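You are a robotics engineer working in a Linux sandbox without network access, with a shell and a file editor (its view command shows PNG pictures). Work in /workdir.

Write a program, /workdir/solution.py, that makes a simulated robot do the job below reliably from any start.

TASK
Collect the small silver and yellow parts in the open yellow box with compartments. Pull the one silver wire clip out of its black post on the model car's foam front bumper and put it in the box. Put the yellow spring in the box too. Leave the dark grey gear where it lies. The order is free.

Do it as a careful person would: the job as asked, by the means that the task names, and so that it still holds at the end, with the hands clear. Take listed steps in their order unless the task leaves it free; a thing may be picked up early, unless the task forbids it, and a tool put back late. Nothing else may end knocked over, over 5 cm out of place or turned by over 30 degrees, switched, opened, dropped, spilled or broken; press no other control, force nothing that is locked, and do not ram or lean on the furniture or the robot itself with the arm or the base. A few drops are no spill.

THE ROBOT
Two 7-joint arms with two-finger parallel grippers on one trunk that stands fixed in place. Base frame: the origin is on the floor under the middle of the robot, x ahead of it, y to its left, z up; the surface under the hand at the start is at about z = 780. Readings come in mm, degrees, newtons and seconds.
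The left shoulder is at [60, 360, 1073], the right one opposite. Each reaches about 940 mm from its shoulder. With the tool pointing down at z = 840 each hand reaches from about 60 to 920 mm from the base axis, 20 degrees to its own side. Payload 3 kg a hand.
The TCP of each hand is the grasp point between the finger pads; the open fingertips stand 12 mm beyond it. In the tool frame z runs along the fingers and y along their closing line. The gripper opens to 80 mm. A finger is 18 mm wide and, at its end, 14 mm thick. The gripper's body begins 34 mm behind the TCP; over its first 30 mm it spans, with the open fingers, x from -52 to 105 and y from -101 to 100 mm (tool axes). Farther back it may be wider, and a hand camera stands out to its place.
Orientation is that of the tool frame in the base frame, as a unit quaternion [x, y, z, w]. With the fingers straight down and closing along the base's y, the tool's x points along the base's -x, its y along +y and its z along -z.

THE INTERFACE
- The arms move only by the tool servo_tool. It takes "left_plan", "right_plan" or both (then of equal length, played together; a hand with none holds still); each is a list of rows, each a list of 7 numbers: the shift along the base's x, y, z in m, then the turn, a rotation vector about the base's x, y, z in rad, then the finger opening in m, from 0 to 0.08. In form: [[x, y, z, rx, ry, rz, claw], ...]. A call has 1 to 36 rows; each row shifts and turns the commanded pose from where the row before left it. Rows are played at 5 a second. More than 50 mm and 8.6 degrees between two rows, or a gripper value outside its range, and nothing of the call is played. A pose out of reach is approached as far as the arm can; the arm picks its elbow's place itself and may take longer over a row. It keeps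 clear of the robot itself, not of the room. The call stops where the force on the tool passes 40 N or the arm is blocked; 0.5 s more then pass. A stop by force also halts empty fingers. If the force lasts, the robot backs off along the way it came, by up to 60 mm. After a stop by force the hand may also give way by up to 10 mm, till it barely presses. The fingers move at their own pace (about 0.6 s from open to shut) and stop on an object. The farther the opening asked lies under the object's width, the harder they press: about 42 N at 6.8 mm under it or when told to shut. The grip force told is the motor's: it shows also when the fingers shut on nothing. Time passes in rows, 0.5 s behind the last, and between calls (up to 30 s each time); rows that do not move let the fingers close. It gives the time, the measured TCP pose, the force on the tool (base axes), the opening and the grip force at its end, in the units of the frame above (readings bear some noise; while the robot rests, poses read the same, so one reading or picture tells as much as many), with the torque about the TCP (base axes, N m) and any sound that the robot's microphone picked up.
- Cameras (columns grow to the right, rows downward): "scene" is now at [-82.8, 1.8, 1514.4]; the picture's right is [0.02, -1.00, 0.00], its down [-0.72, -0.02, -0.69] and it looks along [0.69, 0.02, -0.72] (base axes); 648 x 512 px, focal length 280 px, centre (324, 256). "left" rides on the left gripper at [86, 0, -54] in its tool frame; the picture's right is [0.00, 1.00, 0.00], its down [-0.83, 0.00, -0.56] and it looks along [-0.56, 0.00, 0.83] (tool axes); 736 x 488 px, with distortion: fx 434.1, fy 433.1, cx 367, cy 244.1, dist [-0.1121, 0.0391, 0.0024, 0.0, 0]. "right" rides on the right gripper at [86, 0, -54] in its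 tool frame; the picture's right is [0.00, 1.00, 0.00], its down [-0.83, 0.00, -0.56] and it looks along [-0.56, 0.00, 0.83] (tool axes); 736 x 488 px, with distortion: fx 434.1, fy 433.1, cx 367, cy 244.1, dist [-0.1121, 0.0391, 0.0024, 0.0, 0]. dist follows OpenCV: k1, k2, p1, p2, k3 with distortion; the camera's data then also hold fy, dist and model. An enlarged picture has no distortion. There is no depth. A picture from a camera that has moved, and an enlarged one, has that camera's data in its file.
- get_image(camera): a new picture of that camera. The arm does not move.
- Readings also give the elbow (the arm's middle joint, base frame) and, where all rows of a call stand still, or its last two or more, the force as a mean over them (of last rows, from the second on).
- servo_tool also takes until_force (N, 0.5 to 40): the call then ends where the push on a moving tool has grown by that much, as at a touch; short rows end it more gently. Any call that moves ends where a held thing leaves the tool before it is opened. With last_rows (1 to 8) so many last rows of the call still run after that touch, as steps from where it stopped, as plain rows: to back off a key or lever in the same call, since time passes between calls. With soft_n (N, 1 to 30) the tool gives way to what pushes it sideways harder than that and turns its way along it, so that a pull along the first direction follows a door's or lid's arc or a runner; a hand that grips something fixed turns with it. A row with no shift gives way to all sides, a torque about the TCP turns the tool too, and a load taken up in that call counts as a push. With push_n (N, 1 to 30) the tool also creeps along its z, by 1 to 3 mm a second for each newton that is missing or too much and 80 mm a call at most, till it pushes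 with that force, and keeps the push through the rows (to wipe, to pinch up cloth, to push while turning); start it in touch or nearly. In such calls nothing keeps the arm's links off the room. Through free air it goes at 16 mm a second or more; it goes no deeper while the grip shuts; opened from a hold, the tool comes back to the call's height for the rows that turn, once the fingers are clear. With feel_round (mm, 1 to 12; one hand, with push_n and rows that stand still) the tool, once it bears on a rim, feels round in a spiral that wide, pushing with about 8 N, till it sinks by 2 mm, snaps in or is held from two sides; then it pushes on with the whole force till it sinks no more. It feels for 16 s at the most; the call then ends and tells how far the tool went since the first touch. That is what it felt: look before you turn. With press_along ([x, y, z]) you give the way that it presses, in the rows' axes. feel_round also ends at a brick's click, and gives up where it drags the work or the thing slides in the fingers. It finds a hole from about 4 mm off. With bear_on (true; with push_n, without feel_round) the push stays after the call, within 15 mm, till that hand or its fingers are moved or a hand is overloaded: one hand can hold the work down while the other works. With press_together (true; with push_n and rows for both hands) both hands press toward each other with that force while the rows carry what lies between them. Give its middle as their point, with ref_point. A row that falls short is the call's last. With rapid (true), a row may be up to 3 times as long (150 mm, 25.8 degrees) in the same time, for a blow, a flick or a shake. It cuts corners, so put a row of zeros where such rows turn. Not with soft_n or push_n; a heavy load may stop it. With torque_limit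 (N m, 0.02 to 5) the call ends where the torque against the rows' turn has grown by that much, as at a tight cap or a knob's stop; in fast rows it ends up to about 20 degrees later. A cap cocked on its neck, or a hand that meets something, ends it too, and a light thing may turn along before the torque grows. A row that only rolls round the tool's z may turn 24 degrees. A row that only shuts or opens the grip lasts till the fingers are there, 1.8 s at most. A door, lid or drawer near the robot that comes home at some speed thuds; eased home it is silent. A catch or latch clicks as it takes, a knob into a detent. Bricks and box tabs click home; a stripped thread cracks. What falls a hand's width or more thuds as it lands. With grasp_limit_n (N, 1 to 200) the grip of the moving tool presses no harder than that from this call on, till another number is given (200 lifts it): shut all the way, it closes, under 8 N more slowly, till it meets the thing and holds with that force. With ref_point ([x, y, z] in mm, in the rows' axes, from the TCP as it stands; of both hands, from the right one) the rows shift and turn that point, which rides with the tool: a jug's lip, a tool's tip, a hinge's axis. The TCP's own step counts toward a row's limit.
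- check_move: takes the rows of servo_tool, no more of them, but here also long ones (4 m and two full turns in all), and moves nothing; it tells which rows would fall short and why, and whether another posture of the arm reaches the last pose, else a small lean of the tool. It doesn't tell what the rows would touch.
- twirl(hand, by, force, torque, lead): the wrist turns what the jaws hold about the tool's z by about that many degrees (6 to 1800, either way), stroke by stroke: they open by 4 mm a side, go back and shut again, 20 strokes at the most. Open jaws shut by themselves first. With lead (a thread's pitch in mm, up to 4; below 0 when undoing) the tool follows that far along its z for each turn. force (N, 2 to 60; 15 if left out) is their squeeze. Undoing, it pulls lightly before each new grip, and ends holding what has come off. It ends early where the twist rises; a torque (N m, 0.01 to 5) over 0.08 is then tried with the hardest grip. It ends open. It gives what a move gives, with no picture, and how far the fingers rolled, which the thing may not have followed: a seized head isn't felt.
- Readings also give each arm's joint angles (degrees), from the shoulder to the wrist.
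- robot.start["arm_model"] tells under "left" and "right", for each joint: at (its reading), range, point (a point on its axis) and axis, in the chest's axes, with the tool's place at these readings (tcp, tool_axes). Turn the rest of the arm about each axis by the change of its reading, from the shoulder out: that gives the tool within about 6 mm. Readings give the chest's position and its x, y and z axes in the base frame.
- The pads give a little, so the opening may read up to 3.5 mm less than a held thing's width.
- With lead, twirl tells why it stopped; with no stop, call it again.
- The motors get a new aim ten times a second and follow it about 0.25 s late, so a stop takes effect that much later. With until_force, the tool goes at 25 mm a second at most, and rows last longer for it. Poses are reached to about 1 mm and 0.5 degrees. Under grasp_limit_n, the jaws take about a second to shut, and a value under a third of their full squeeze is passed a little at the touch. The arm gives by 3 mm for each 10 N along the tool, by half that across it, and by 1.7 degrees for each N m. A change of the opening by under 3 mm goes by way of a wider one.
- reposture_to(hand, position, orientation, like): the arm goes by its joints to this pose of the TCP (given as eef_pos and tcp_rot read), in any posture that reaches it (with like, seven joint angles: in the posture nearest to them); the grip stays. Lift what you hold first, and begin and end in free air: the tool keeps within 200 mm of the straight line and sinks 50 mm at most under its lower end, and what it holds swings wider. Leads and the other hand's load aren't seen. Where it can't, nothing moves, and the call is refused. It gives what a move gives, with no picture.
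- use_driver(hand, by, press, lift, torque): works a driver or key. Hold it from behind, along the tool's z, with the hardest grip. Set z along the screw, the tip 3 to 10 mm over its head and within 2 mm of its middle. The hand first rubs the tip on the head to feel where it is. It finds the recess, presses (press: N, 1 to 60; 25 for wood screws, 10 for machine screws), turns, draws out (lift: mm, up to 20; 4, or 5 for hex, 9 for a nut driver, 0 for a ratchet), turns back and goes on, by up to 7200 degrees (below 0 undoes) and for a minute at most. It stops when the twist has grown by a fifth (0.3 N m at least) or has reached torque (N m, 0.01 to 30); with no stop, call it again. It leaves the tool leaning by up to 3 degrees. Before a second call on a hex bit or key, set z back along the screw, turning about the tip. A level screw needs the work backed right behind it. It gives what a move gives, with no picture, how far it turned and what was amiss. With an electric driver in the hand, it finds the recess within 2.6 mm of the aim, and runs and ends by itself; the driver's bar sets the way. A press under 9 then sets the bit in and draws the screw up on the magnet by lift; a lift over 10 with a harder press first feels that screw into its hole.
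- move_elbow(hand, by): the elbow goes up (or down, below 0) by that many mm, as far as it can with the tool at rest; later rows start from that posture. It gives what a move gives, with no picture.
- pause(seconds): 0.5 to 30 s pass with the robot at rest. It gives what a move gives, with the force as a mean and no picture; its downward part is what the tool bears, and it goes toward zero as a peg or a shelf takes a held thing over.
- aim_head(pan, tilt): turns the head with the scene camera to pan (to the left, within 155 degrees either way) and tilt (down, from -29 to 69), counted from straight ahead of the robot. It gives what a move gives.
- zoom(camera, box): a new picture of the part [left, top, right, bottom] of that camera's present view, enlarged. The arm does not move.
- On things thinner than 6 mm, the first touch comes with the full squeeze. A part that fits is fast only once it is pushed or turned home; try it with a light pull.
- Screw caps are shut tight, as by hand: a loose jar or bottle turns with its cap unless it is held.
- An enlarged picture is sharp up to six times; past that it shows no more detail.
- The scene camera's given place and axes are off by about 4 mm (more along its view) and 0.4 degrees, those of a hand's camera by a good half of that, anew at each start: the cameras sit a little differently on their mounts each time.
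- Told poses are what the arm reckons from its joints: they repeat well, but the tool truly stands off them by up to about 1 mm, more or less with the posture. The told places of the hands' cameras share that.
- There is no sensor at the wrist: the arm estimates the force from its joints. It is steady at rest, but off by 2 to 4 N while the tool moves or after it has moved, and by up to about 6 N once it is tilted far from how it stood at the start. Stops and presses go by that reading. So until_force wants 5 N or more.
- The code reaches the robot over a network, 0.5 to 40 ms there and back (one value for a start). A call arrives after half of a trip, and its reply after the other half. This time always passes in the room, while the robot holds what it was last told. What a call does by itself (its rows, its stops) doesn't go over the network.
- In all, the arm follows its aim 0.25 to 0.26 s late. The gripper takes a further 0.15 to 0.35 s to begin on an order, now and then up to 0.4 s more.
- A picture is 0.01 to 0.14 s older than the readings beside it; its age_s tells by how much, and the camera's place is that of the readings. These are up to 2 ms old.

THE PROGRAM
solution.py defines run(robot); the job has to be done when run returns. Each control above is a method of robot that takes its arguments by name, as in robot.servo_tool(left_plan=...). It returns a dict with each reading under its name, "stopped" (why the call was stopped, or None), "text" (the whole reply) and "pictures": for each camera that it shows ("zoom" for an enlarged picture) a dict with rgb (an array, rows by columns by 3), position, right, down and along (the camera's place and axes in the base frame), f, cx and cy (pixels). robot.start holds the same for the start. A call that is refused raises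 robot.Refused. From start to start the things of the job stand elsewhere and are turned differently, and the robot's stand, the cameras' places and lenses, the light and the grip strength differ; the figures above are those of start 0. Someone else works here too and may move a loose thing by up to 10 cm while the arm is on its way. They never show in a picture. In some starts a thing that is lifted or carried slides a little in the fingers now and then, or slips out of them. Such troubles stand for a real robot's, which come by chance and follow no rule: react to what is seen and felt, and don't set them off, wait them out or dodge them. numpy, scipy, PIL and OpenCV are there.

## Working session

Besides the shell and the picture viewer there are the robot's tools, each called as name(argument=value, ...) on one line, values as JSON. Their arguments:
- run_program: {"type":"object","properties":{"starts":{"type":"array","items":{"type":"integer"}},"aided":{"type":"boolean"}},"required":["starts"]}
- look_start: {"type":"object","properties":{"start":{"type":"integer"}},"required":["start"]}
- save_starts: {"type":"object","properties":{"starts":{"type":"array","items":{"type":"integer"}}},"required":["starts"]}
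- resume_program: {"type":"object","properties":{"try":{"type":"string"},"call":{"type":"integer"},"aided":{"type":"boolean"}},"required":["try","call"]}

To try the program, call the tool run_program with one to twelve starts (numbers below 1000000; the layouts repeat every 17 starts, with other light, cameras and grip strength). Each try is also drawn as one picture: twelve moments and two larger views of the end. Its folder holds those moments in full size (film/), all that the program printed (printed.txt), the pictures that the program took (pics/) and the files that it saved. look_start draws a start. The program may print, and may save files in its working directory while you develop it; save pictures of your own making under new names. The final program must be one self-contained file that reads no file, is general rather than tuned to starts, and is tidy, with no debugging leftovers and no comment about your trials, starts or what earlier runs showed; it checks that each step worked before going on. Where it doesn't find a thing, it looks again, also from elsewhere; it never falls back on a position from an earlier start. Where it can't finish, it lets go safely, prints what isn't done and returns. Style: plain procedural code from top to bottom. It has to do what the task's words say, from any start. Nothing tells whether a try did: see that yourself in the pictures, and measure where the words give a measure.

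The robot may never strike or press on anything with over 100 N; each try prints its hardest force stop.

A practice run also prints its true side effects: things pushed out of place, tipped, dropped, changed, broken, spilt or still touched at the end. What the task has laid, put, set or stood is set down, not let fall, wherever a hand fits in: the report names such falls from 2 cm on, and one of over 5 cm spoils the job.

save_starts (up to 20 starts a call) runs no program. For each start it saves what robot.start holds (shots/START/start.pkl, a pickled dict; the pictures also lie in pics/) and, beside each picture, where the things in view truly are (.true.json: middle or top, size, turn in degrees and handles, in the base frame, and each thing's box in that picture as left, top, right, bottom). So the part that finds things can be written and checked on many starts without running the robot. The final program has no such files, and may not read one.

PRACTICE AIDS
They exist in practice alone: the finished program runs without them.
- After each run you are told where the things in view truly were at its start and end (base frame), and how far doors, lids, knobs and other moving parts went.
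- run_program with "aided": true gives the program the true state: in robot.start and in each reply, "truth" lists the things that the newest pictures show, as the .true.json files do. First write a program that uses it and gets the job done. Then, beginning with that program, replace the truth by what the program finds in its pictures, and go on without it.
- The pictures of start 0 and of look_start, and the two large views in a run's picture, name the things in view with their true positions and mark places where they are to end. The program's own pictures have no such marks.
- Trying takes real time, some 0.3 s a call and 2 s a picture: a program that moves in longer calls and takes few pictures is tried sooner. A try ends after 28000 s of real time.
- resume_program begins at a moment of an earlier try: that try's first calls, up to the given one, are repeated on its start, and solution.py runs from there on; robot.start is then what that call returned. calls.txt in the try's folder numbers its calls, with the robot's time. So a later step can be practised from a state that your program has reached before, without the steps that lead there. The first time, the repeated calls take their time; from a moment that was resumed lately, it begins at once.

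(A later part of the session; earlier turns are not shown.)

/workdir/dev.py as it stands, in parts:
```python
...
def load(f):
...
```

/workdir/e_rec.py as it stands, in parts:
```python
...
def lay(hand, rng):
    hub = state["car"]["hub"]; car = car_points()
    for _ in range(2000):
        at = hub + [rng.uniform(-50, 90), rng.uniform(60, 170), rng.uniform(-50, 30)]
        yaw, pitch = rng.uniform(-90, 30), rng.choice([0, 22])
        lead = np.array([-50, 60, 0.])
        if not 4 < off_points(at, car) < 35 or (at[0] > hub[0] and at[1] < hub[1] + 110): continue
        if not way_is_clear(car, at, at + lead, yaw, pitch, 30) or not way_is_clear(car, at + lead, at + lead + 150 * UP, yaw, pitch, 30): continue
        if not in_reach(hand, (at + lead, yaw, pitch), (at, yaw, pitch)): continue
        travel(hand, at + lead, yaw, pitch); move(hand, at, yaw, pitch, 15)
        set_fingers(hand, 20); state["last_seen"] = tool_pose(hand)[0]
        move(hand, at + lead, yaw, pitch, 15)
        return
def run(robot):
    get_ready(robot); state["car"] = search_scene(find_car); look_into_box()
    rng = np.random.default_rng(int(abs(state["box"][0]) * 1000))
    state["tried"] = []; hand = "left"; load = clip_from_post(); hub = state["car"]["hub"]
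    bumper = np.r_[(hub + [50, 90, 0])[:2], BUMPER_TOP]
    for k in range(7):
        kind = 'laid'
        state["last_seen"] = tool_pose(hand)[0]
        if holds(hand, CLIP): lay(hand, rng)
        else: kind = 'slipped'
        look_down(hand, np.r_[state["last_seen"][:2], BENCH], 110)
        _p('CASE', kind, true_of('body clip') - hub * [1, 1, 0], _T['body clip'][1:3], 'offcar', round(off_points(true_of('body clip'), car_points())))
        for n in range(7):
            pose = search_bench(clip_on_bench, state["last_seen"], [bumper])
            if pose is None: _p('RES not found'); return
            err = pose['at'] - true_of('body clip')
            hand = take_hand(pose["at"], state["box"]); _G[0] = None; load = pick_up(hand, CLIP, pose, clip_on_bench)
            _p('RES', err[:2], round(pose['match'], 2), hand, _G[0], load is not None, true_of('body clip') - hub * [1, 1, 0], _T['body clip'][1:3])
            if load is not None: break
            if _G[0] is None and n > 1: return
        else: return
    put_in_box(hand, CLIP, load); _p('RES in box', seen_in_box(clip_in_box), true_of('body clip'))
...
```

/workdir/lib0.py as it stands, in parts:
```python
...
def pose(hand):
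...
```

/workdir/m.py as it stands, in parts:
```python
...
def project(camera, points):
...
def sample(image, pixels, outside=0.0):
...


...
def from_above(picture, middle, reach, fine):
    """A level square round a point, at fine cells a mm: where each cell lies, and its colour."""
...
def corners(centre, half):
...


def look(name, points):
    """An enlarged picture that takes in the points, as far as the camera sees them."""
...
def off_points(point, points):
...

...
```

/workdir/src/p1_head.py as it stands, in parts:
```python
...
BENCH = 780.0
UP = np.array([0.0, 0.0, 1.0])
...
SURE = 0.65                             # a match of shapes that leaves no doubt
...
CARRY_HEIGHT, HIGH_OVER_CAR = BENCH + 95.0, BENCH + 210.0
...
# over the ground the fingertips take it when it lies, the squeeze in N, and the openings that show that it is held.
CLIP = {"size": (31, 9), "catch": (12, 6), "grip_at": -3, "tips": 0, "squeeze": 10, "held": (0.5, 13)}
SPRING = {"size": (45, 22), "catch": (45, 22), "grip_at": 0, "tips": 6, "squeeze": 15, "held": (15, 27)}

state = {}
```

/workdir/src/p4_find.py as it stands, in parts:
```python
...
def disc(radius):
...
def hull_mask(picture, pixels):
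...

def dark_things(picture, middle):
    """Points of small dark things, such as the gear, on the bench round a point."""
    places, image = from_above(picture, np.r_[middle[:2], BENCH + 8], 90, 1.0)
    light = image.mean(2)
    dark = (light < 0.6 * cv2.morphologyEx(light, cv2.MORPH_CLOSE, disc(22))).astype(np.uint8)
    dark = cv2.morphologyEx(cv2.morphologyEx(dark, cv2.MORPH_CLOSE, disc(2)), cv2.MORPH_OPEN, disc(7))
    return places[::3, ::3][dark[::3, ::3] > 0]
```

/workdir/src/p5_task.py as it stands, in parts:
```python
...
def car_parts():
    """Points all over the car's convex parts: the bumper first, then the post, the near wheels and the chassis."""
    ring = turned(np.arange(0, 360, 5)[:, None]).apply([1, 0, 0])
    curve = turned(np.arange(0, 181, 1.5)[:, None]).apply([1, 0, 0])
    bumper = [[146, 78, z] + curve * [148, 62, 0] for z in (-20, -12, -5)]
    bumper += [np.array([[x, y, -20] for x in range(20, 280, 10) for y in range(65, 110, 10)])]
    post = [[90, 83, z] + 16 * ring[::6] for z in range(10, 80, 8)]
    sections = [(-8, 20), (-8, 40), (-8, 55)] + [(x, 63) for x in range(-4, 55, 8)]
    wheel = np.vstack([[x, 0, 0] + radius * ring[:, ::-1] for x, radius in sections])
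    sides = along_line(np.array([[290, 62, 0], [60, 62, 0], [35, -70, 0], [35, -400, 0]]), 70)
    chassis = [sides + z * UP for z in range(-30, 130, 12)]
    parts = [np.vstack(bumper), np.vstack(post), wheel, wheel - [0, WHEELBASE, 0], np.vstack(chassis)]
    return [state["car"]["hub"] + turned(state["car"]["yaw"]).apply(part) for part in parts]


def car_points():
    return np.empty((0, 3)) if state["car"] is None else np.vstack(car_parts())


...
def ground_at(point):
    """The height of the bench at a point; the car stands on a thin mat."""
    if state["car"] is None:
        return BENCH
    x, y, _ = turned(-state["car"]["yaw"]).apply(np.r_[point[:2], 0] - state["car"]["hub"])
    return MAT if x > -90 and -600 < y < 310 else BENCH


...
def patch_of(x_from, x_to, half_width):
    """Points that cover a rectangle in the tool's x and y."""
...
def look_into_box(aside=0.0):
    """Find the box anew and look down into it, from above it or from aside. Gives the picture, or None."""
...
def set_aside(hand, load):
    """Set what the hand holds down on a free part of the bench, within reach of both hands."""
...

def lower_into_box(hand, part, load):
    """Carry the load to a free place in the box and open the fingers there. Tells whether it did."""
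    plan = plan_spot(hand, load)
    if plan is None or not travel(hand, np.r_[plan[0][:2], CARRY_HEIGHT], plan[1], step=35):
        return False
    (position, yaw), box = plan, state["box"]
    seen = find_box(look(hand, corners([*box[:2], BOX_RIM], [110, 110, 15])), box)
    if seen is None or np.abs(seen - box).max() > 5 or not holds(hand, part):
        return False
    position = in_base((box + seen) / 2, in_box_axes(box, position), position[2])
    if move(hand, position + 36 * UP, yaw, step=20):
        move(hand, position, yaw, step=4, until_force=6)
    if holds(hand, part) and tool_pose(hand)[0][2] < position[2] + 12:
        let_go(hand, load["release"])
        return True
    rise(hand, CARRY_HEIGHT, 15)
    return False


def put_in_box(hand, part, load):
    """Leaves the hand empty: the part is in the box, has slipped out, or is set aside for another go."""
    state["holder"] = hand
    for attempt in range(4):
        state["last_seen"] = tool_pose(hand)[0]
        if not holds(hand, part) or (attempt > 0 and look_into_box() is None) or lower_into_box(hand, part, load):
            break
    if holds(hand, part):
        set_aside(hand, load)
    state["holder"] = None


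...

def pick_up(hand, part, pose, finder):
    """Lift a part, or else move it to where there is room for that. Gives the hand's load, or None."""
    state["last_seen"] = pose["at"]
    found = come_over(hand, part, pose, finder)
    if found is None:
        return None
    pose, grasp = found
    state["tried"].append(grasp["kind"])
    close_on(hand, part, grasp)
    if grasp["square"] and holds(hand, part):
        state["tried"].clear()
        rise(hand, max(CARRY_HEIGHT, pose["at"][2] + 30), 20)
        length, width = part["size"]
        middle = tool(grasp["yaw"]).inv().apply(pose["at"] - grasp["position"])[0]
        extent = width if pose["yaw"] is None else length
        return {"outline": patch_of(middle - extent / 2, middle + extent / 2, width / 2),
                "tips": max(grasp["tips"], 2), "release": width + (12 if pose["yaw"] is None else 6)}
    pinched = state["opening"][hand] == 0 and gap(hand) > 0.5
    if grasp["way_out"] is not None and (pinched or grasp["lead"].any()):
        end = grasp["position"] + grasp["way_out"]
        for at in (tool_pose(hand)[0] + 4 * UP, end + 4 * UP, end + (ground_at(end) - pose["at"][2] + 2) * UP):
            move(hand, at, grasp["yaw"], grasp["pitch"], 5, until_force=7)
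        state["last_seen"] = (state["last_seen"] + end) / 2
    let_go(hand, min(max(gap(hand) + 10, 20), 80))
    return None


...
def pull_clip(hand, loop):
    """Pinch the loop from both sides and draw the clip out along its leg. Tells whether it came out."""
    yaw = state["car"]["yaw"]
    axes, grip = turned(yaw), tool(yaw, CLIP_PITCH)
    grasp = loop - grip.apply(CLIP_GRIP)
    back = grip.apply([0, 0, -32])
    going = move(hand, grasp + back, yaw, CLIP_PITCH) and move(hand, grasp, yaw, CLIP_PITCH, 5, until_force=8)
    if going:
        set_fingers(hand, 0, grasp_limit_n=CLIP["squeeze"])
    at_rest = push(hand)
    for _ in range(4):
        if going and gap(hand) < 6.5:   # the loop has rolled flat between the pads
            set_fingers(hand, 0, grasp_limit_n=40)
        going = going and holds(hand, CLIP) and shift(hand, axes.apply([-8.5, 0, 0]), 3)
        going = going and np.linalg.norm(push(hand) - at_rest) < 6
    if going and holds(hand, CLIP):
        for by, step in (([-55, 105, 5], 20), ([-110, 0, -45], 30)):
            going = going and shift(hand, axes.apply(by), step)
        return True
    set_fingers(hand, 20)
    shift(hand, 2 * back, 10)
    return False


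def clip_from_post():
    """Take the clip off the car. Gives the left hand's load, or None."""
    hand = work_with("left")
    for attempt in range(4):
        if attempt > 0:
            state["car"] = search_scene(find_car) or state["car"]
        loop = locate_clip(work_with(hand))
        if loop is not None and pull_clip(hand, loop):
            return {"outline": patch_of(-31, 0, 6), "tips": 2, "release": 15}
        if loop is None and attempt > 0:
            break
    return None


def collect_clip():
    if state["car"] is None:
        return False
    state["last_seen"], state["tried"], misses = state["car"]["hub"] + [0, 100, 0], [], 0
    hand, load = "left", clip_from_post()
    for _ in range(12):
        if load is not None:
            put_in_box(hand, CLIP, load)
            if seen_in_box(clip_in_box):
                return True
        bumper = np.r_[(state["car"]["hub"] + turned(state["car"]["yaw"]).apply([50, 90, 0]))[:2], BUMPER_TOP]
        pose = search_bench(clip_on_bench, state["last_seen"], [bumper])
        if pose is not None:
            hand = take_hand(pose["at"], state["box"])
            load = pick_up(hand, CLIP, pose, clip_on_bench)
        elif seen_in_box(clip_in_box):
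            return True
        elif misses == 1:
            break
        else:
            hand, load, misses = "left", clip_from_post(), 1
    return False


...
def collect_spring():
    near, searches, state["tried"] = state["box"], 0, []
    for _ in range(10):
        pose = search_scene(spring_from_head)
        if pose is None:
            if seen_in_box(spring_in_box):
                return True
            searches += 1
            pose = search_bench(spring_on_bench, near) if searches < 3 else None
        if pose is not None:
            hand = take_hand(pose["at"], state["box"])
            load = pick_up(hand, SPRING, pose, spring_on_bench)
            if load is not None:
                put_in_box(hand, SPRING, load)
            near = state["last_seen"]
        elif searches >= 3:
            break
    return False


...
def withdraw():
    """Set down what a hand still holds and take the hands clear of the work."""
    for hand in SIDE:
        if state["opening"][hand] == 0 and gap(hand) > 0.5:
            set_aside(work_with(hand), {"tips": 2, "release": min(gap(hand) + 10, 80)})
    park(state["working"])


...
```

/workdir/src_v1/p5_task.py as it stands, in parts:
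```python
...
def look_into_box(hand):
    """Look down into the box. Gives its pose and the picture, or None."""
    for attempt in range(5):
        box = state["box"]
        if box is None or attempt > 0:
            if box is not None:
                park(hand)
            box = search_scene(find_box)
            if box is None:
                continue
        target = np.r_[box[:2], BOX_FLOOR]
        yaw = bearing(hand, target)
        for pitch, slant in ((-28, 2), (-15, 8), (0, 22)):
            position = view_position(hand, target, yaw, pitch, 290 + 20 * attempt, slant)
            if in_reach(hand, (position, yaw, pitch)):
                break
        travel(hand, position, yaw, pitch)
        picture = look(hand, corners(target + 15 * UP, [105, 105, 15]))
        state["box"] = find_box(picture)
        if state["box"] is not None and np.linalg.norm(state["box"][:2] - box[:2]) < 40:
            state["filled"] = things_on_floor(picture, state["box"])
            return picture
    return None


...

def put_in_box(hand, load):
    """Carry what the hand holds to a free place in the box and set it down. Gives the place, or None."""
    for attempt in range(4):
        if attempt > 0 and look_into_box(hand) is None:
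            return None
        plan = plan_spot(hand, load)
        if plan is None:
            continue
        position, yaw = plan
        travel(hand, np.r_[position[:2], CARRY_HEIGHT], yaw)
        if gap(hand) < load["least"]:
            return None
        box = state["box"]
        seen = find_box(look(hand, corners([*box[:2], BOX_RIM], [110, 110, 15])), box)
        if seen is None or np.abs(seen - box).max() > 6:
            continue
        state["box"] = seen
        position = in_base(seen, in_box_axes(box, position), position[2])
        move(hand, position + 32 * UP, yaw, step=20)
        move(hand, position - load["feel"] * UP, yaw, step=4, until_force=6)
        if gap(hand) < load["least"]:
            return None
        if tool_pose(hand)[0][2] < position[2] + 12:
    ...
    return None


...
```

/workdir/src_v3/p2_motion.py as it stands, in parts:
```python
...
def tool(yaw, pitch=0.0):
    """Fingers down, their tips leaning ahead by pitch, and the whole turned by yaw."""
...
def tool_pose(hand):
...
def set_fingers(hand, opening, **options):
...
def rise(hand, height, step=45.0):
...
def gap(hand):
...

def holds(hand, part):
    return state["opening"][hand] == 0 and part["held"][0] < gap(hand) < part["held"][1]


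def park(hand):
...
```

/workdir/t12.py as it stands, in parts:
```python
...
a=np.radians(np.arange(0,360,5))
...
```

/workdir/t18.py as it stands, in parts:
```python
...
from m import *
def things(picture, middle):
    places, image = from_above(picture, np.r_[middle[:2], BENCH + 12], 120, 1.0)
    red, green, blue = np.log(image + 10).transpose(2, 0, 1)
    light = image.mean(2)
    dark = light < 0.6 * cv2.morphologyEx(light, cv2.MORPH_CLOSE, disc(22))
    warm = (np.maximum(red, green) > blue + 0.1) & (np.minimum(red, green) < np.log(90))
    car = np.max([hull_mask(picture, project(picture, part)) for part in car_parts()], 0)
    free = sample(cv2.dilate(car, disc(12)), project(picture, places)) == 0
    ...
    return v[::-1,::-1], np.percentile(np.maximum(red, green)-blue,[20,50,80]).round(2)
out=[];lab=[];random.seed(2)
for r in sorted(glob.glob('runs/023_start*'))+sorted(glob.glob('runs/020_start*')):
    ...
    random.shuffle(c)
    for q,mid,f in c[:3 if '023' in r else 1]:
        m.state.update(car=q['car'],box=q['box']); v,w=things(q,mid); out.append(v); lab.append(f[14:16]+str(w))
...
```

View /workdir/v/a.png

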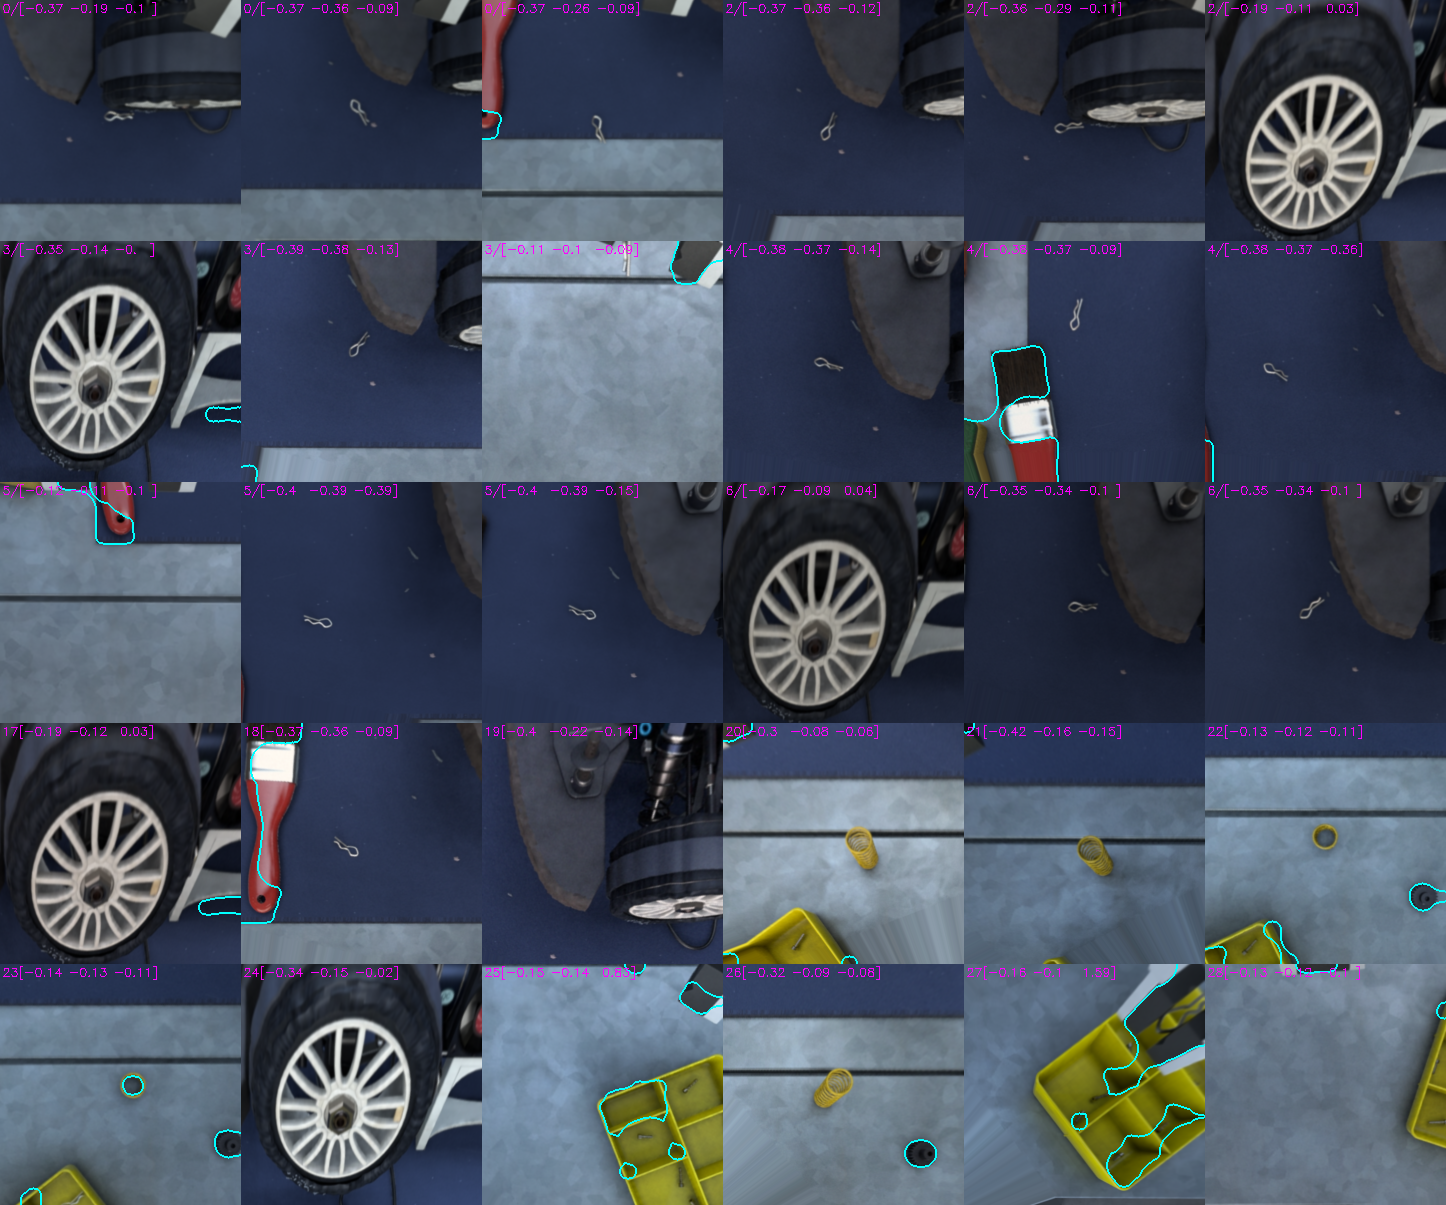

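```bash
cd /workdir && cp -r src src_v4 && python3 - <<'E'
import re
def sub(f,a,b,n=1):
    s=open(f).read(); assert s.count(a)>=1,(f,a); 
    if n==1: assert s.count(a)==1,(f,a,s.count(a))
    open(f,'w').write(s.replace(a,b))
H,M,F,T='src/p1_head.py','src/p2_motion.py','src/p4_find.py','src/p5_task.py'
sub(H,'''CLIP = {"size": (31, 9), "catch": (12, 6), "grip_at": -3, "tips": 0, "squeeze": 10, "held": (0.5, 13)}
SPRING = {"size": (45, 22), "catch": (45, 22), "grip_at": 0, "tips": 6, "squeeze": 15, "held": (15, 27)}
''','''# A lying clip is taken gently by the ends of its legs, which are flat but too thin to show in the opening.
CLIP = {"size": (31, 9), "catch": (12, 6), "grip_at": 12, "tips": 0, "squeeze": 5, "held": (-1, 13)}
SPRING = {"size": (45, 22), "catch": (45, 22), "grip_at": 0, "tips": 6, "squeeze": 15, "held": (15, 27)}
LOOP = {"squeeze": 10, "held": (0.5, 13)}
''')
sub(M,'''def holds(hand, part):
    return state["opening"][hand] == 0 and part["held"][0] < gap(hand) < part["held"][1]
''','''def holds(hand, part):
    slipped = "left the tool" in (state["now"]["stopped"] or "")
    return state["opening"][hand] == 0 and part["held"][0] < gap(hand) < part["held"][1] and not slipped
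''')
s=open(F).read(); i=s.index('def dark_things')
s=s[:i]+'''def other_things(picture, middle):
    """Points of what else lies round a point and is darker or warmer than the bluish ground, but not yellow."""
    places, image = from_above(picture, np.r_[middle[:2], BENCH + 10], 110, 1.0)
    red, green, blue = np.log(image + 10).transpose(2, 0, 1)
    light = image.mean(2)
    dark = light < 0.6 * cv2.morphologyEx(light, cv2.MORPH_CLOSE, disc(22))
    warm = np.maximum(red, green) > blue + 0.1
    yellow = cv2.dilate((np.minimum(red, green) > blue + 0.3).astype(np.uint8), disc(5))
    mask = cv2.morphologyEx(((dark | warm) & (yellow == 0)).astype(np.uint8), cv2.MORPH_CLOSE, disc(3))
    for part in car_parts():
        mask[sample(cv2.dilate(hull_mask(picture, project(picture, part)), disc(12)), project(picture, places)) > 0] = 0
    points = places[::3, ::3][cv2.morphologyEx(mask, cv2.MORPH_OPEN, disc(7))[::3, ::3] > 0]
    return np.vstack([points - 4 * UP, points + 8 * UP])
'''
open(F,'w').write(s)
sub(T,'dark_things','other_things',2)
sub(T,'x > -90 and','x > -100 and')
sub(T,'''    """Points all over the car's convex parts: the bumper first, then the post, the near wheels and the chassis."""
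''','''    """Points all over the car's convex parts: the bumper first, then the post, the near wheels and the chassis."""
    if state["car"] is None:
        return []
''')
sub(T,'''    return np.empty((0, 3)) if state["car"] is None else np.vstack(car_parts())''','''    return np.vstack([np.empty((0, 3)), *car_parts()])''')
# the load knows how it shows in the opening
sub(T,'def lower_into_box(hand, part, load):','def lower_into_box(hand, load):')
sub(T,'> 5 or not holds(hand, part):','> 5 or not holds(hand, load):')
sub(T,'    if holds(hand, part) and tool_pose(hand)[0][2] < position[2] + 12:','    if holds(hand, load) and tool_pose(hand)[0][2] < position[2] + 12:')
sub(T,'def put_in_box(hand, part, load):','def put_in_box(hand, load):')
sub(T,'if not holds(hand, part) or (attempt > 0 and look_into_box() is None) or lower_into_box(hand, part, load):','if not holds(hand, load) or (attempt > 0 and look_into_box() is None) or lower_into_box(hand, load):')
sub(T,'''    if holds(hand, part):
        set_aside(hand, load)
    state["holder"] = None''','''    if holds(hand, load):
        set_aside(hand, load)
    elif state["opening"][hand] == 0:
        set_fingers(hand, load["release"])
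    state["holder"] = None''')
sub(T,'put_in_box(hand, CLIP, load)','put_in_box(hand, load)')
sub(T,'put_in_box(hand, SPRING, load)','put_in_box(hand, load)')
sub(T,'''        state["tried"].clear()
        rise(hand, max(CARRY_HEIGHT, pose["at"][2] + 30), 20)
        length, width = part["size"]
        middle = tool(grasp["yaw"]).inv().apply(pose["at"] - grasp["position"])[0]
        extent = width if pose["yaw"] is None else length
        return {"outline": patch_of(middle - extent / 2, middle + extent / 2, width / 2),
                "tips": max(grasp["tips"], 2), "release": width + (12 if pose["yaw"] is None else 6)}
    pinched = state["opening"][hand] == 0 and gap(hand) > 0.5
    if grasp["way_out"] is not None and (pinched or grasp["lead"].any()):
''','''        rise(hand, max(CARRY_HEIGHT, pose["at"][2] + 60), 20)
        if holds(hand, part) and (gap(hand) > 2 or not still_there(hand, pose, finder)):
            state["tried"].clear()
            length, width = part["size"]
            middle = tool(grasp["yaw"]).inv().apply(pose["at"] - grasp["position"])[0]
            extent = width if pose["yaw"] is None else length
            return {"outline": patch_of(middle - extent / 2, middle + extent / 2, width / 2), "held": part["held"],
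                    "tips": max(grasp["tips"], 2), "release": width + (12 if pose["yaw"] is None else 6)}
    elif not grasp["square"] and (holds(hand, part) or gap(hand) > 15 and state["opening"][hand] == 0
                                  or grasp["lead"].any()):
''')
sub(T,'''def pick_up(hand, part, pose, finder):''','''def still_there(hand, pose, finder):
    seen = finder(look(hand, corners(pose["at"], [50, 50, 5])), pose["at"], 30)
    return seen is not None and seen["match"] > SURE


def pick_up(hand, part, pose, finder):''')
sub(T,'grasp_limit_n=CLIP["squeeze"]','grasp_limit_n=LOOP["squeeze"]')
sub(T,'holds(hand, CLIP)','holds(hand, LOOP)',2)
sub(T,'''{"outline": patch_of(-31, 0, 6), "tips": 2, "release": 15}''','''{"outline": patch_of(-31, 0, 6), "held": LOOP["held"], "tips": 2, "release": 15}''')
sub(T,'''        if state["opening"][hand] == 0 and gap(hand) > 0.5:''','''        if state["opening"][hand] == 0:''')
E
grep -n -A32 '^def pick_up' src/p5_task.py
```

```text
386:def pick_up(hand, part, pose, finder):
387-    """Lift a part, or else move it to where there is room for that. Gives the hand's load, or None."""
388-    state["last_seen"] = pose["at"]
389-    found = come_over(hand, part, pose, finder)
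390-    if found is None:
391-        return None
392-    pose, grasp = found
393-    state["tried"].append(grasp["kind"])
394-    close_on(hand, part, grasp)
395-    if grasp["square"] and holds(hand, part):
396-        rise(hand, max(CARRY_HEIGHT, pose["at"][2] + 60), 20)
397-        if holds(hand, part) and (gap(hand) > 2 or not still_there(hand, pose, finder)):
398-            state["tried"].clear()
399-            length, width = part["size"]
400-            middle = tool(grasp["yaw"]).inv().apply(pose["at"] - grasp["position"])[0]
401-            extent = width if pose["yaw"] is None else length
402-            return {"outline": patch_of(middle - extent / 2, middle + extent / 2, width / 2), "held": part["held"],
403-                    "tips": max(grasp["tips"], 2), "release": width + (12 if pose["yaw"] is None else 6)}
404-    elif not grasp["square"] and (holds(hand, part) or gap(hand) > 15 and state["opening"][hand] == 0
405-                                  or grasp["lead"].any()):
406-        end = grasp["position"] + grasp["way_out"]
407-        for at in (tool_pose(hand)[0] + 4 * UP, end + 4 * UP, end + (ground_at(end) - pose["at"][2] + 2) * UP):
408-            move(hand, at, grasp["yaw"], grasp["pitch"], 5, until_force=7)
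409-        state["last_seen"] = (state["last_seen"] + end) / 2
410-    let_go(hand, min(max(gap(hand) + 10, 20), 80))
411-    return None
412-
413-
414-# ---------------------------------------------------------------- the clip
415-
416-def locate_clip(hand):
417-    """Find the clip on its post from several sides. Gives the middle of its loop, or None."""
418-    car = state["car"]
```

```bash
cd /workdir && python3 - <<'E'
def sub(f,a,b):
    s=open(f).read(); assert s.count(a)==1,(f,a,s.count(a)); open(f,'w').write(s.replace(a,b))
sub('src/p5_task.py','''    elif not grasp["square"] and (holds(hand, part) or gap(hand) > 15 and state["opening"][hand] == 0
                                  or grasp["lead"].any()):
''','''    elif not grasp["square"] and (state["opening"][hand] == 0 or grasp["lead"].any()):
''')
s=open('e_rec.py').read().replace('put_in_box(hand, CLIP, load)','put_in_box(hand, load)').replace('if holds(hand, CLIP): lay','if load and holds(hand, load): lay').replace('range(7):\n        kind','range(5):\n        kind')
s=s.replace("rng.uniform(-50, 90), rng.uniform(60, 170)","rng.uniform(-50, 90), rng.uniform(90, 250)").replace("if not 4 < off_points(at, car) < 35 or","if not 4 < off_points(at, car) < 135 or")
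open('e_rec.py','w').write(s)
t=open('t18.py').read(); i=t.index('def things'); j=t.index('out=[];lab')
t=t[:i]+'''def things(picture, middle):
    places, image = from_above(picture, np.r_[middle[:2], BENCH + 10], 120, 1.0)
    v=image.astype(np.uint8).copy()
    for p in other_things(picture, middle):
        i,j=(p[:2]-places[0,0,:2]).astype(int); v[i,j]=(0,255,255)
    return v[::-1,::-1], ''
'''+t[j:].replace('random.seed(2)','random.seed(5)').replace("c[:3 if '023' in r else 1]","sorted(c,key=lambda a:-abs(a[1][1]-a[0]['car']['hub'][1]))[:1]")
open('t18.py','w').write(t)
E
./mk.sh e_rec.py; python3 t18.py; awk 'length>120' m.py
```

```text
18
```

View /workdir/v/a.png

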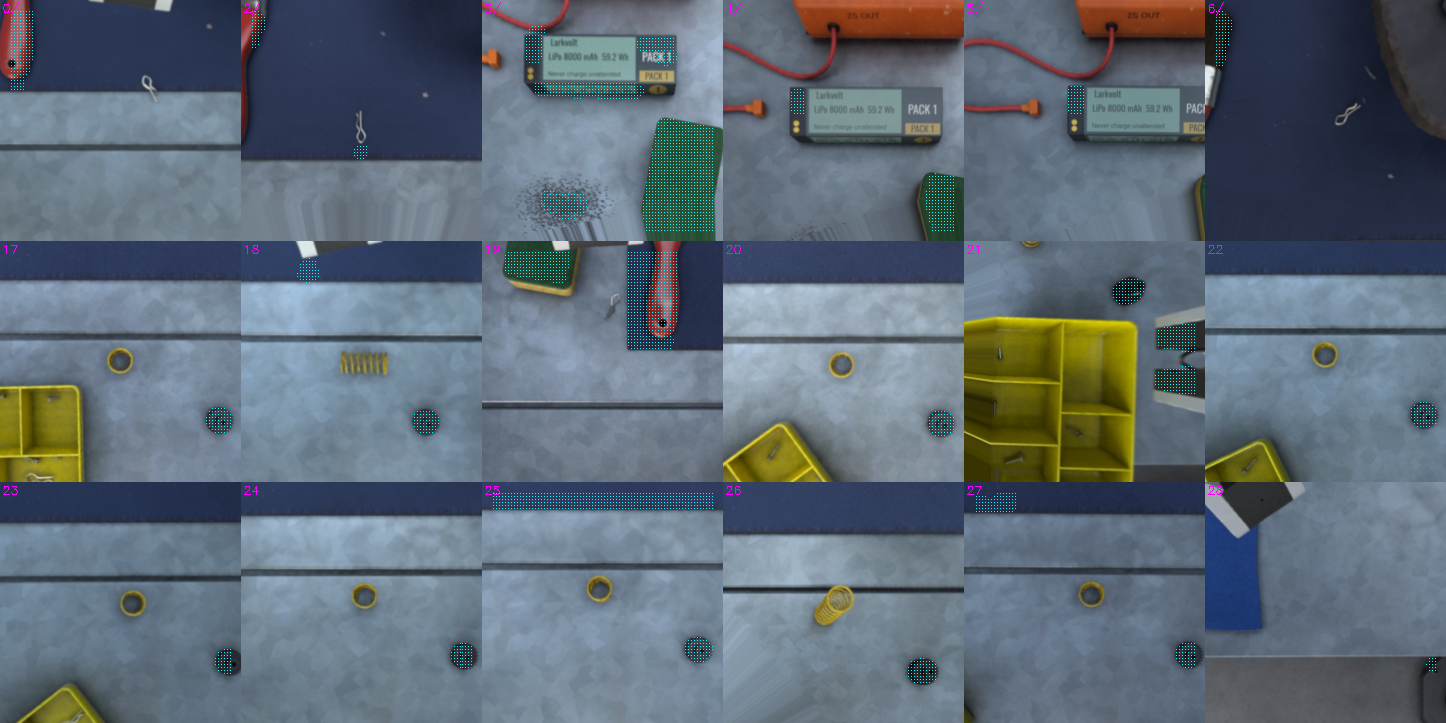

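```bash
cd /workdir && cat src/p1_head.py src/p2_motion.py src/p3_camera.py
```

```text
"""Put the body clip of the model car and the yellow spring into the parts box.

Lengths are in mm and angles in degrees, in the base frame unless a comment says otherwise.
"""
from itertools import product

import cv2
import numpy as np
from scipy import ndimage, optimize
from scipy.spatial.transform import Rotation

BENCH = 780.0
UP = np.array([0.0, 0.0, 1.0])
SIDE = {"left": 1, "right": -1}
SHOULDER = {"left": np.array([60.0, 360.0, 1073.0]), "right": np.array([60.0, -360.0, 1073.0])}
FINGERTIP = 12.0                        # beyond the TCP

# One half of a hand as boxes (low corner, high corner) in tool axes; a finger's y counts from its pad.
HAND_BOXES = np.array([[[-20, 0, -108], [20, 101, -34]], [[-52, 0, -84], [-28, 17, -44]],
                       [[20, 0, -98], [75, 8, -68]], [[75, 0, -84], [104, 17, -49]],
                       [[-46, 0, -200], [46, 100, -106]]])
FINGER_BOXES = np.array([[[-9, 0, -6], [9, 14, 12]], [[-11, 0, -20], [11, 22, -6]], [[-12, 0, -34], [12, 26, -20]]])

# The car, in its own axes: x across it away from the robot, y to its front.
WHEEL_HEIGHT = BENCH + 100.0            # hub of a car that is on its stand
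WHEELBASE = 330.0
MAT, BUMPER_TOP = BENCH + 3.0, BENCH + 102.0
LOOP_FROM_HUB = np.array([76.5, 83.0, 32.5])
# One side of the clip's loop, from its tip to its neck, counted from the loop's middle.
HALF_LOOP = np.array([[-5.6, 0.0, -1.8], [-4.2, 1.9, -1.35], [-2.2, 3.45, -0.7], [0.0, 4.3, 0.0],
                      [2.2, 3.95, 0.7], [4.0, 2.9, 1.3], [6.0, 1.5, 1.9]])
# The whole clip, from the end of its wavy leg round the loop to the end of its straight leg.
CLIP_WIRE = np.array([[13.6, -3.8, -0.7], [9.8, -2.3, -0.1], [4.0, -4.0, 0.7], [-2.5, -1.2, 1.6], [-9.0, -4.1, 0.0],
                      [-12.3, -2.6, -0.9], [-14.4, -0.2, -1.4], [-12.3, 2.3, -0.9], [-8.7, 4.2, 0.0],
                      [-2.2, 1.6, 1.6], [-1.2, 0.7, 1.4], [15.5, 0.2, -1.4]])
# Where it shows no wire: inside its loop and beyond its ends.
CLIP_BLANKS = np.array([[-8.5, 0, 0]] + [[x, y, -1] for x in (-19, 20) for y in (-3, -1.5, 0, 1.5)])
# The two ways it can lie: roll, tilt, and where along it the wire then stands high enough for a tilted pad.
CLIP_RESTS = ((0, 0, -3), (180, -12, 9))
SURE = 0.65                             # a match of shapes that leaves no doubt

# The box, in its own axes: x along its length.
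BOX_HALF = np.array([80.0, 63.7])
BOX_FLOOR, BOX_RIM = BENCH + 3.5, BENCH + 31.0
DIVIDERS = np.array([[[-80, -1], [80, -1]], [[-47, -64], [-47, -1]], [[0, -64], [0, -1]],
                     [[-27.5, -1], [-27.5, 64]], [[25, -1], [25, 64]]])

SPRING_RADIUS, SPRING_LENGTH = 11.0, 45.0

CLIP_PITCH = 12.0                       # the fingertips lean in under the pad on the post
CLIP_GRIP = np.array([-5.0, 0.0, 6.5])  # the loop's middle, in tool axes
CARRY_HEIGHT, HIGH_OVER_CAR = BENCH + 95.0, BENCH + 210.0

# For each part: its length and width, those of the piece that the pads can catch, where along it they go, how far
# over the ground the fingertips take it when it lies, the squeeze in N, and the openings that show that it is held.
# A lying clip is taken gently by the ends of its legs, which are flat but too thin to show in the opening.
CLIP = {"size": (31, 9), "catch": (12, 6), "grip_at": 12, "tips": 0, "squeeze": 5, "held": (-1, 13)}
SPRING = {"size": (45, 22), "catch": (45, 22), "grip_at": 0, "tips": 6, "squeeze": 15, "held": (15, 27)}
LOOP = {"squeeze": 10, "held": (0.5, 13)}

state = {}


# ---------------------------------------------------------------- moving

def turned(yaw):
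    return Rotation.from_euler("z", yaw, degrees=True)


def tool(yaw, pitch=0.0):
    """Fingers down, their tips leaning ahead by pitch, and the whole turned by yaw."""
    return turned(yaw) * Rotation.from_euler("y", 180.0 - pitch, degrees=True)


def tool_pose(hand):
    now = state["now"]
    return np.array(now[hand + "_eef_pos"], float), Rotation.from_quat(now[hand + "_tcp_rot"])


def tool_angles(hand):
    """The present yaw, counted on from the last one asked for, and the pitch."""
    rotation = tool_pose(hand)[1]
    across = rotation.apply([0, 1, 0])
    yaw = np.degrees(np.arctan2(-across[0], across[1]))
    yaw += 360 * np.round((state["yaw"][hand] - yaw) / 360)
    fingers = (turned(-yaw) * rotation).apply([0, 0, 1])
    return yaw, np.degrees(np.arctan2(fingers[0], -fingers[2]))


def bearing(hand, point):
    """The direction from the shoulder to a point: the yaw at which the wrist is least twisted."""
    way = np.asarray(point[:2]) - SHOULDER[hand][:2]
    return np.degrees(np.arctan2(way[1], way[0]))


def reachable_yaw(hand, point, yaw):
    """The same direction as a yaw, counted so that it lies in the wrist's range."""
    middle = bearing(hand, point) - 45 * SIDE[hand]
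    return middle + (yaw - middle + 180) % 360 - 180


def plan_rows(hand, goals, step, turn_step, eased):
    """Rows that lead the tool through goals, each a (position, yaw, pitch)."""
    position, rotation = tool_pose(hand)
    before = np.r_[position, tool_angles(hand)]
    rows = []
    for goal in goals:
        after = np.r_[goal[0], goal[1], goal[2]]
        change = after - before
        count = max(np.linalg.norm(change[:3]) / step, np.linalg.norm(change[3:]) / turn_step)
        shares = np.linspace(0, 1, int(count * (1.5 if eased else 1)) + 2)[1:]
        for share in shares * shares * (3 - 2 * shares) if eased else shares:
            at = before + share * change
            aim = tool(at[3], at[4])
            turn = (aim * rotation.inv()).as_rotvec()
            rows.append([*((at[:3] - position) / 1000), *turn, state["opening"][hand] / 1000])
            position, rotation = at[:3], aim
        before = after
    return [[float(value) for value in row] for row in rows]


def in_reach(hand, *goals):
    rows = plan_rows(hand, goals, 80.0, 20.0, False)
    try:
        return "fall short" not in state["robot"].check_move(**{hand + "_plan": rows})["text"]
    except state["robot"].Refused:
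        return False


def move(hand, position, yaw, pitch=0.0, step=45.0, **options):
    """Go straight to a pose, by at most step a row. Tells whether the tool got there."""
    rows = plan_rows(hand, [(position, yaw, pitch)], step, 7.5, "until_force" not in options)
    for first in range(0, len(rows), 36):
        state["now"] = state["robot"].servo_tool(**{hand + "_plan": rows[first:first + 36]}, **options)
        state["yaw"][hand] += np.degrees(sum(row[5] for row in rows[first:first + 36]))
        if state["now"]["stopped"]:
            break
    state["yaw"][hand] = tool_angles(hand)[0]
    return not state["now"]["stopped"] and np.linalg.norm(tool_pose(hand)[0] - position) < 4


def shift(hand, by, step=45.0, **options):
    return move(hand, tool_pose(hand)[0] + by, *tool_angles(hand), step, **options)


def set_fingers(hand, opening, **options):
    state["opening"][hand] = opening
    rows = [[0, 0, 0, 0, 0, 0, opening / 1000]] * 5
    state["now"] = state["robot"].servo_tool(**{hand + "_plan": rows}, **options)


def rise(hand, height, step=45.0):
    below = height - tool_pose(hand)[0][2]
    return below < 3 or shift(hand, below * UP, step)


def gap(hand):
    return state["now"][hand + "_width"]


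def push(hand):
    return np.array(state["now"][hand + "_wrist_force"], float)


def holds(hand, part):
    slipped = "left the tool" in (state["now"]["stopped"] or "")
    return state["opening"][hand] == 0 and part["held"][0] < gap(hand) < part["held"][1] and not slipped


def park(hand):
    """Lift the hand clear of the work and take it out to its own side."""
    if hand is not None and rise(hand, HIGH_OVER_CAR):
        move(hand, np.array([380.0, 560.0 * SIDE[hand], BENCH + 300]), 0.0)
    state["working"] = None


def take_hand(*places):
    """The hand to work at these places with: the one at work if it reaches them easily, else the nearer."""
    far = {hand: max(np.linalg.norm(SHOULDER[hand][:2] - place[:2]) for place in places) for hand in SIDE}
    hand = state["working"] if far.get(state["working"], np.inf) < 730 else min(far, key=far.get)
    return work_with(hand)


def work_with(hand):
    if state["working"] != hand:
        park(state["working"])
    state["working"] = hand
    return hand


# ---------------------------------------------------------------- cameras

def project(camera, points):
    offset = np.asarray(points, float) - camera["position"]
    depth = np.maximum(offset @ camera["along"], 1.0)
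    x, y = offset @ camera["right"] / depth, offset @ camera["down"] / depth
    if "dist" in camera:
        k1, k2, p1, p2, k3 = camera["dist"]
        r = x * x + y * y
        gain = 1 + r * (k1 + r * (k2 + r * k3))
        x, y = (x * gain + 2 * p1 * x * y + p2 * (r + 2 * x * x),
                y * gain + 2 * p2 * x * y + p1 * (r + 2 * y * y))
    return np.stack([camera["cx"] + camera["f"] * x, camera["cy"] + camera.get("fy", camera["f"]) * y], -1)


def on_level(picture, pixels, height):
    """Where the rays of an enlarged picture's pixels meet a level plane."""
    pixels = np.asarray(pixels, float)
    rays = (picture["along"] + (pixels[..., :1] - picture["cx"]) / picture["f"] * picture["right"]
            + (pixels[..., 1:] - picture["cy"]) / picture["f"] * picture["down"])
    return picture["position"] + rays * (height - picture["position"][2]) / np.minimum(rays[..., 2:], -0.01)


def pixels_per_mm(picture, point):
    return picture["f"] / max((np.asarray(point) - picture["position"]) @ picture["along"], 1.0)


def sample(image, pixels, outside=0.0):
    return ndimage.map_coordinates(image, [pixels[..., 1], pixels[..., 0]], order=1, cval=outside)


def scale_at_middle(picture, height):
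    return pixels_per_mm(picture, on_level(picture, np.array(picture["rgb"].shape[1::-1]) / 2, height))


def log_brightness(picture, blur):
    return np.log(cv2.GaussianBlur(picture["rgb"].astype(np.float32).mean(2), (0, 0), blur) + 10)


def from_above(picture, middle, reach, fine):
    """A level square round a point, at fine cells a mm: where each cell lies, and its colour."""
    axis = np.arange(-reach, reach + 0.01, 1 / fine)
    places = middle + np.stack(np.meshgrid(axis, axis, [0], indexing="ij"), -1)[:, :, 0]
    blur = max(0.6 * pixels_per_mm(picture, middle) / fine, 0.3)
    rgb = cv2.GaussianBlur(picture["rgb"].astype(np.float32), (0, 0), blur)
    pixels = project(picture, places).astype(np.float32)
    return places, cv2.remap(rgb, pixels, None, cv2.INTER_LINEAR, borderMode=cv2.BORDER_REPLICATE)


def grid_search(score, start, stages):
    """Maximise a score of many candidates at once, over ever finer grids of (reach, step)."""
    best = np.asarray(start, float)
    for reach, step in stages:
        axes = [np.arange(-r, r + step / 2, step) for r in np.broadcast_to(reach, best.shape)]
        candidates = best + np.stack(np.meshgrid(*axes, indexing="ij"), -1).reshape(-1, len(best))
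        scores = np.concatenate([score(part) for part in np.array_split(candidates, len(candidates) // 8000 + 1)])
        best = candidates[scores.argmax()]
    return best, scores.max()


def moved_camera(camera, rotation, offset):
    axes = {name: rotation.apply(camera[name]) for name in ("right", "down", "along")}
    return {**camera, **axes, "position": rotation.apply(camera["position"]) + offset}


def calibrate(hand, picture):
    """Find how a hand's camera truly sits, from the edges between the black pads and the white fingers."""
    position, rotation = tool_pose(hand)
    mount = moved_camera(picture, rotation.inv(), -rotation.inv().apply(position))
    half = state["now"][hand + "_width"] / 2
    edges = []                          # a point on an edge and a step to its white side, in tool axes
    for side in (-1, 1):
        edges += [((8.8, side * (half + 9.55), z), (0, side * 0.3, 0)) for z in np.linspace(-5.1, 8, 14)]
        edges += [((8.8, side * (half + y), -5.7), (0, 0, -0.3)) for y in np.linspace(8.65, 9.25, 4)]
        edges += [((x, side * (half + 8.35), -5.7), (0, side * 0.3, 0)) for x in np.linspace(7.8, -6, 14)]
    points, steps = np.array(edges).transpose(1, 0, 2)
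    light = log_brightness(picture, 0.7)

    def contrast(errors):
        at = points - errors[:, None]
        return (sample(light, project(mount, at + steps), 4) - sample(light, project(mount, at - steps), 4)).mean(1)

    error, score = grid_search(contrast, np.zeros(3), [((8, 6, 9), 0.5), (1.0, 0.1)])
    state["mount"][hand] = mount
    state["mount_error"][hand] = error if score > 0.3 else np.zeros(3)
    return score > 0.3


def corners(centre, half):
    signs = np.array([[x, y, z] for x in (-1, 1) for y in (-1, 1) for z in (-1, 1)])
    return np.asarray(centre) + signs * np.asarray(half)


def look(name, points):
    """An enlarged picture that takes in the points, as far as the camera sees them."""
    if name == "scene":
        camera, error = state["scene"], np.zeros(3)
    else:
        state["now"] = state["robot"].pause(seconds=0.5)
        position, rotation = tool_pose(name)
        error = rotation.apply(state["mount_error"][name])
        camera = moved_camera(state["mount"][name], rotation, position + error)
    whole = np.array(camera["rgb"].shape[1::-1])
    pixels = np.clip(project(camera, points), 0, whole)
    size = whole * np.clip((np.ptp(pixels, axis=0) / whole).max(), 1 / 6, 1)
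    corner = np.clip((pixels.min(0) + pixels.max(0) - size) / 2, 0, whole - size)
    box = [int(value) for value in (*corner, *(corner + size))]
    picture = state["robot"].zoom(camera=name, box=box)["pictures"]["zoom"]
    return {**picture, "position": picture["position"] + error, "camera": name}


def view_position(hand, target, yaw, pitch, distance, slant):
    """Where the TCP stands for its camera to see a target from a distance, slant degrees off plumb."""
    ray = tool(yaw, slant).apply([0, 0, 1])
    return np.asarray(target) - distance * ray - tool(yaw, pitch).apply(state["mount"][hand]["position"])


def aim_head(pan):
    state["now"] = state["robot"].aim_head(pan=pan, tilt=48)
    state["scene"] = state["robot"].get_image(camera="scene")["pictures"]["scene"]
    state["pan"] = pan
```

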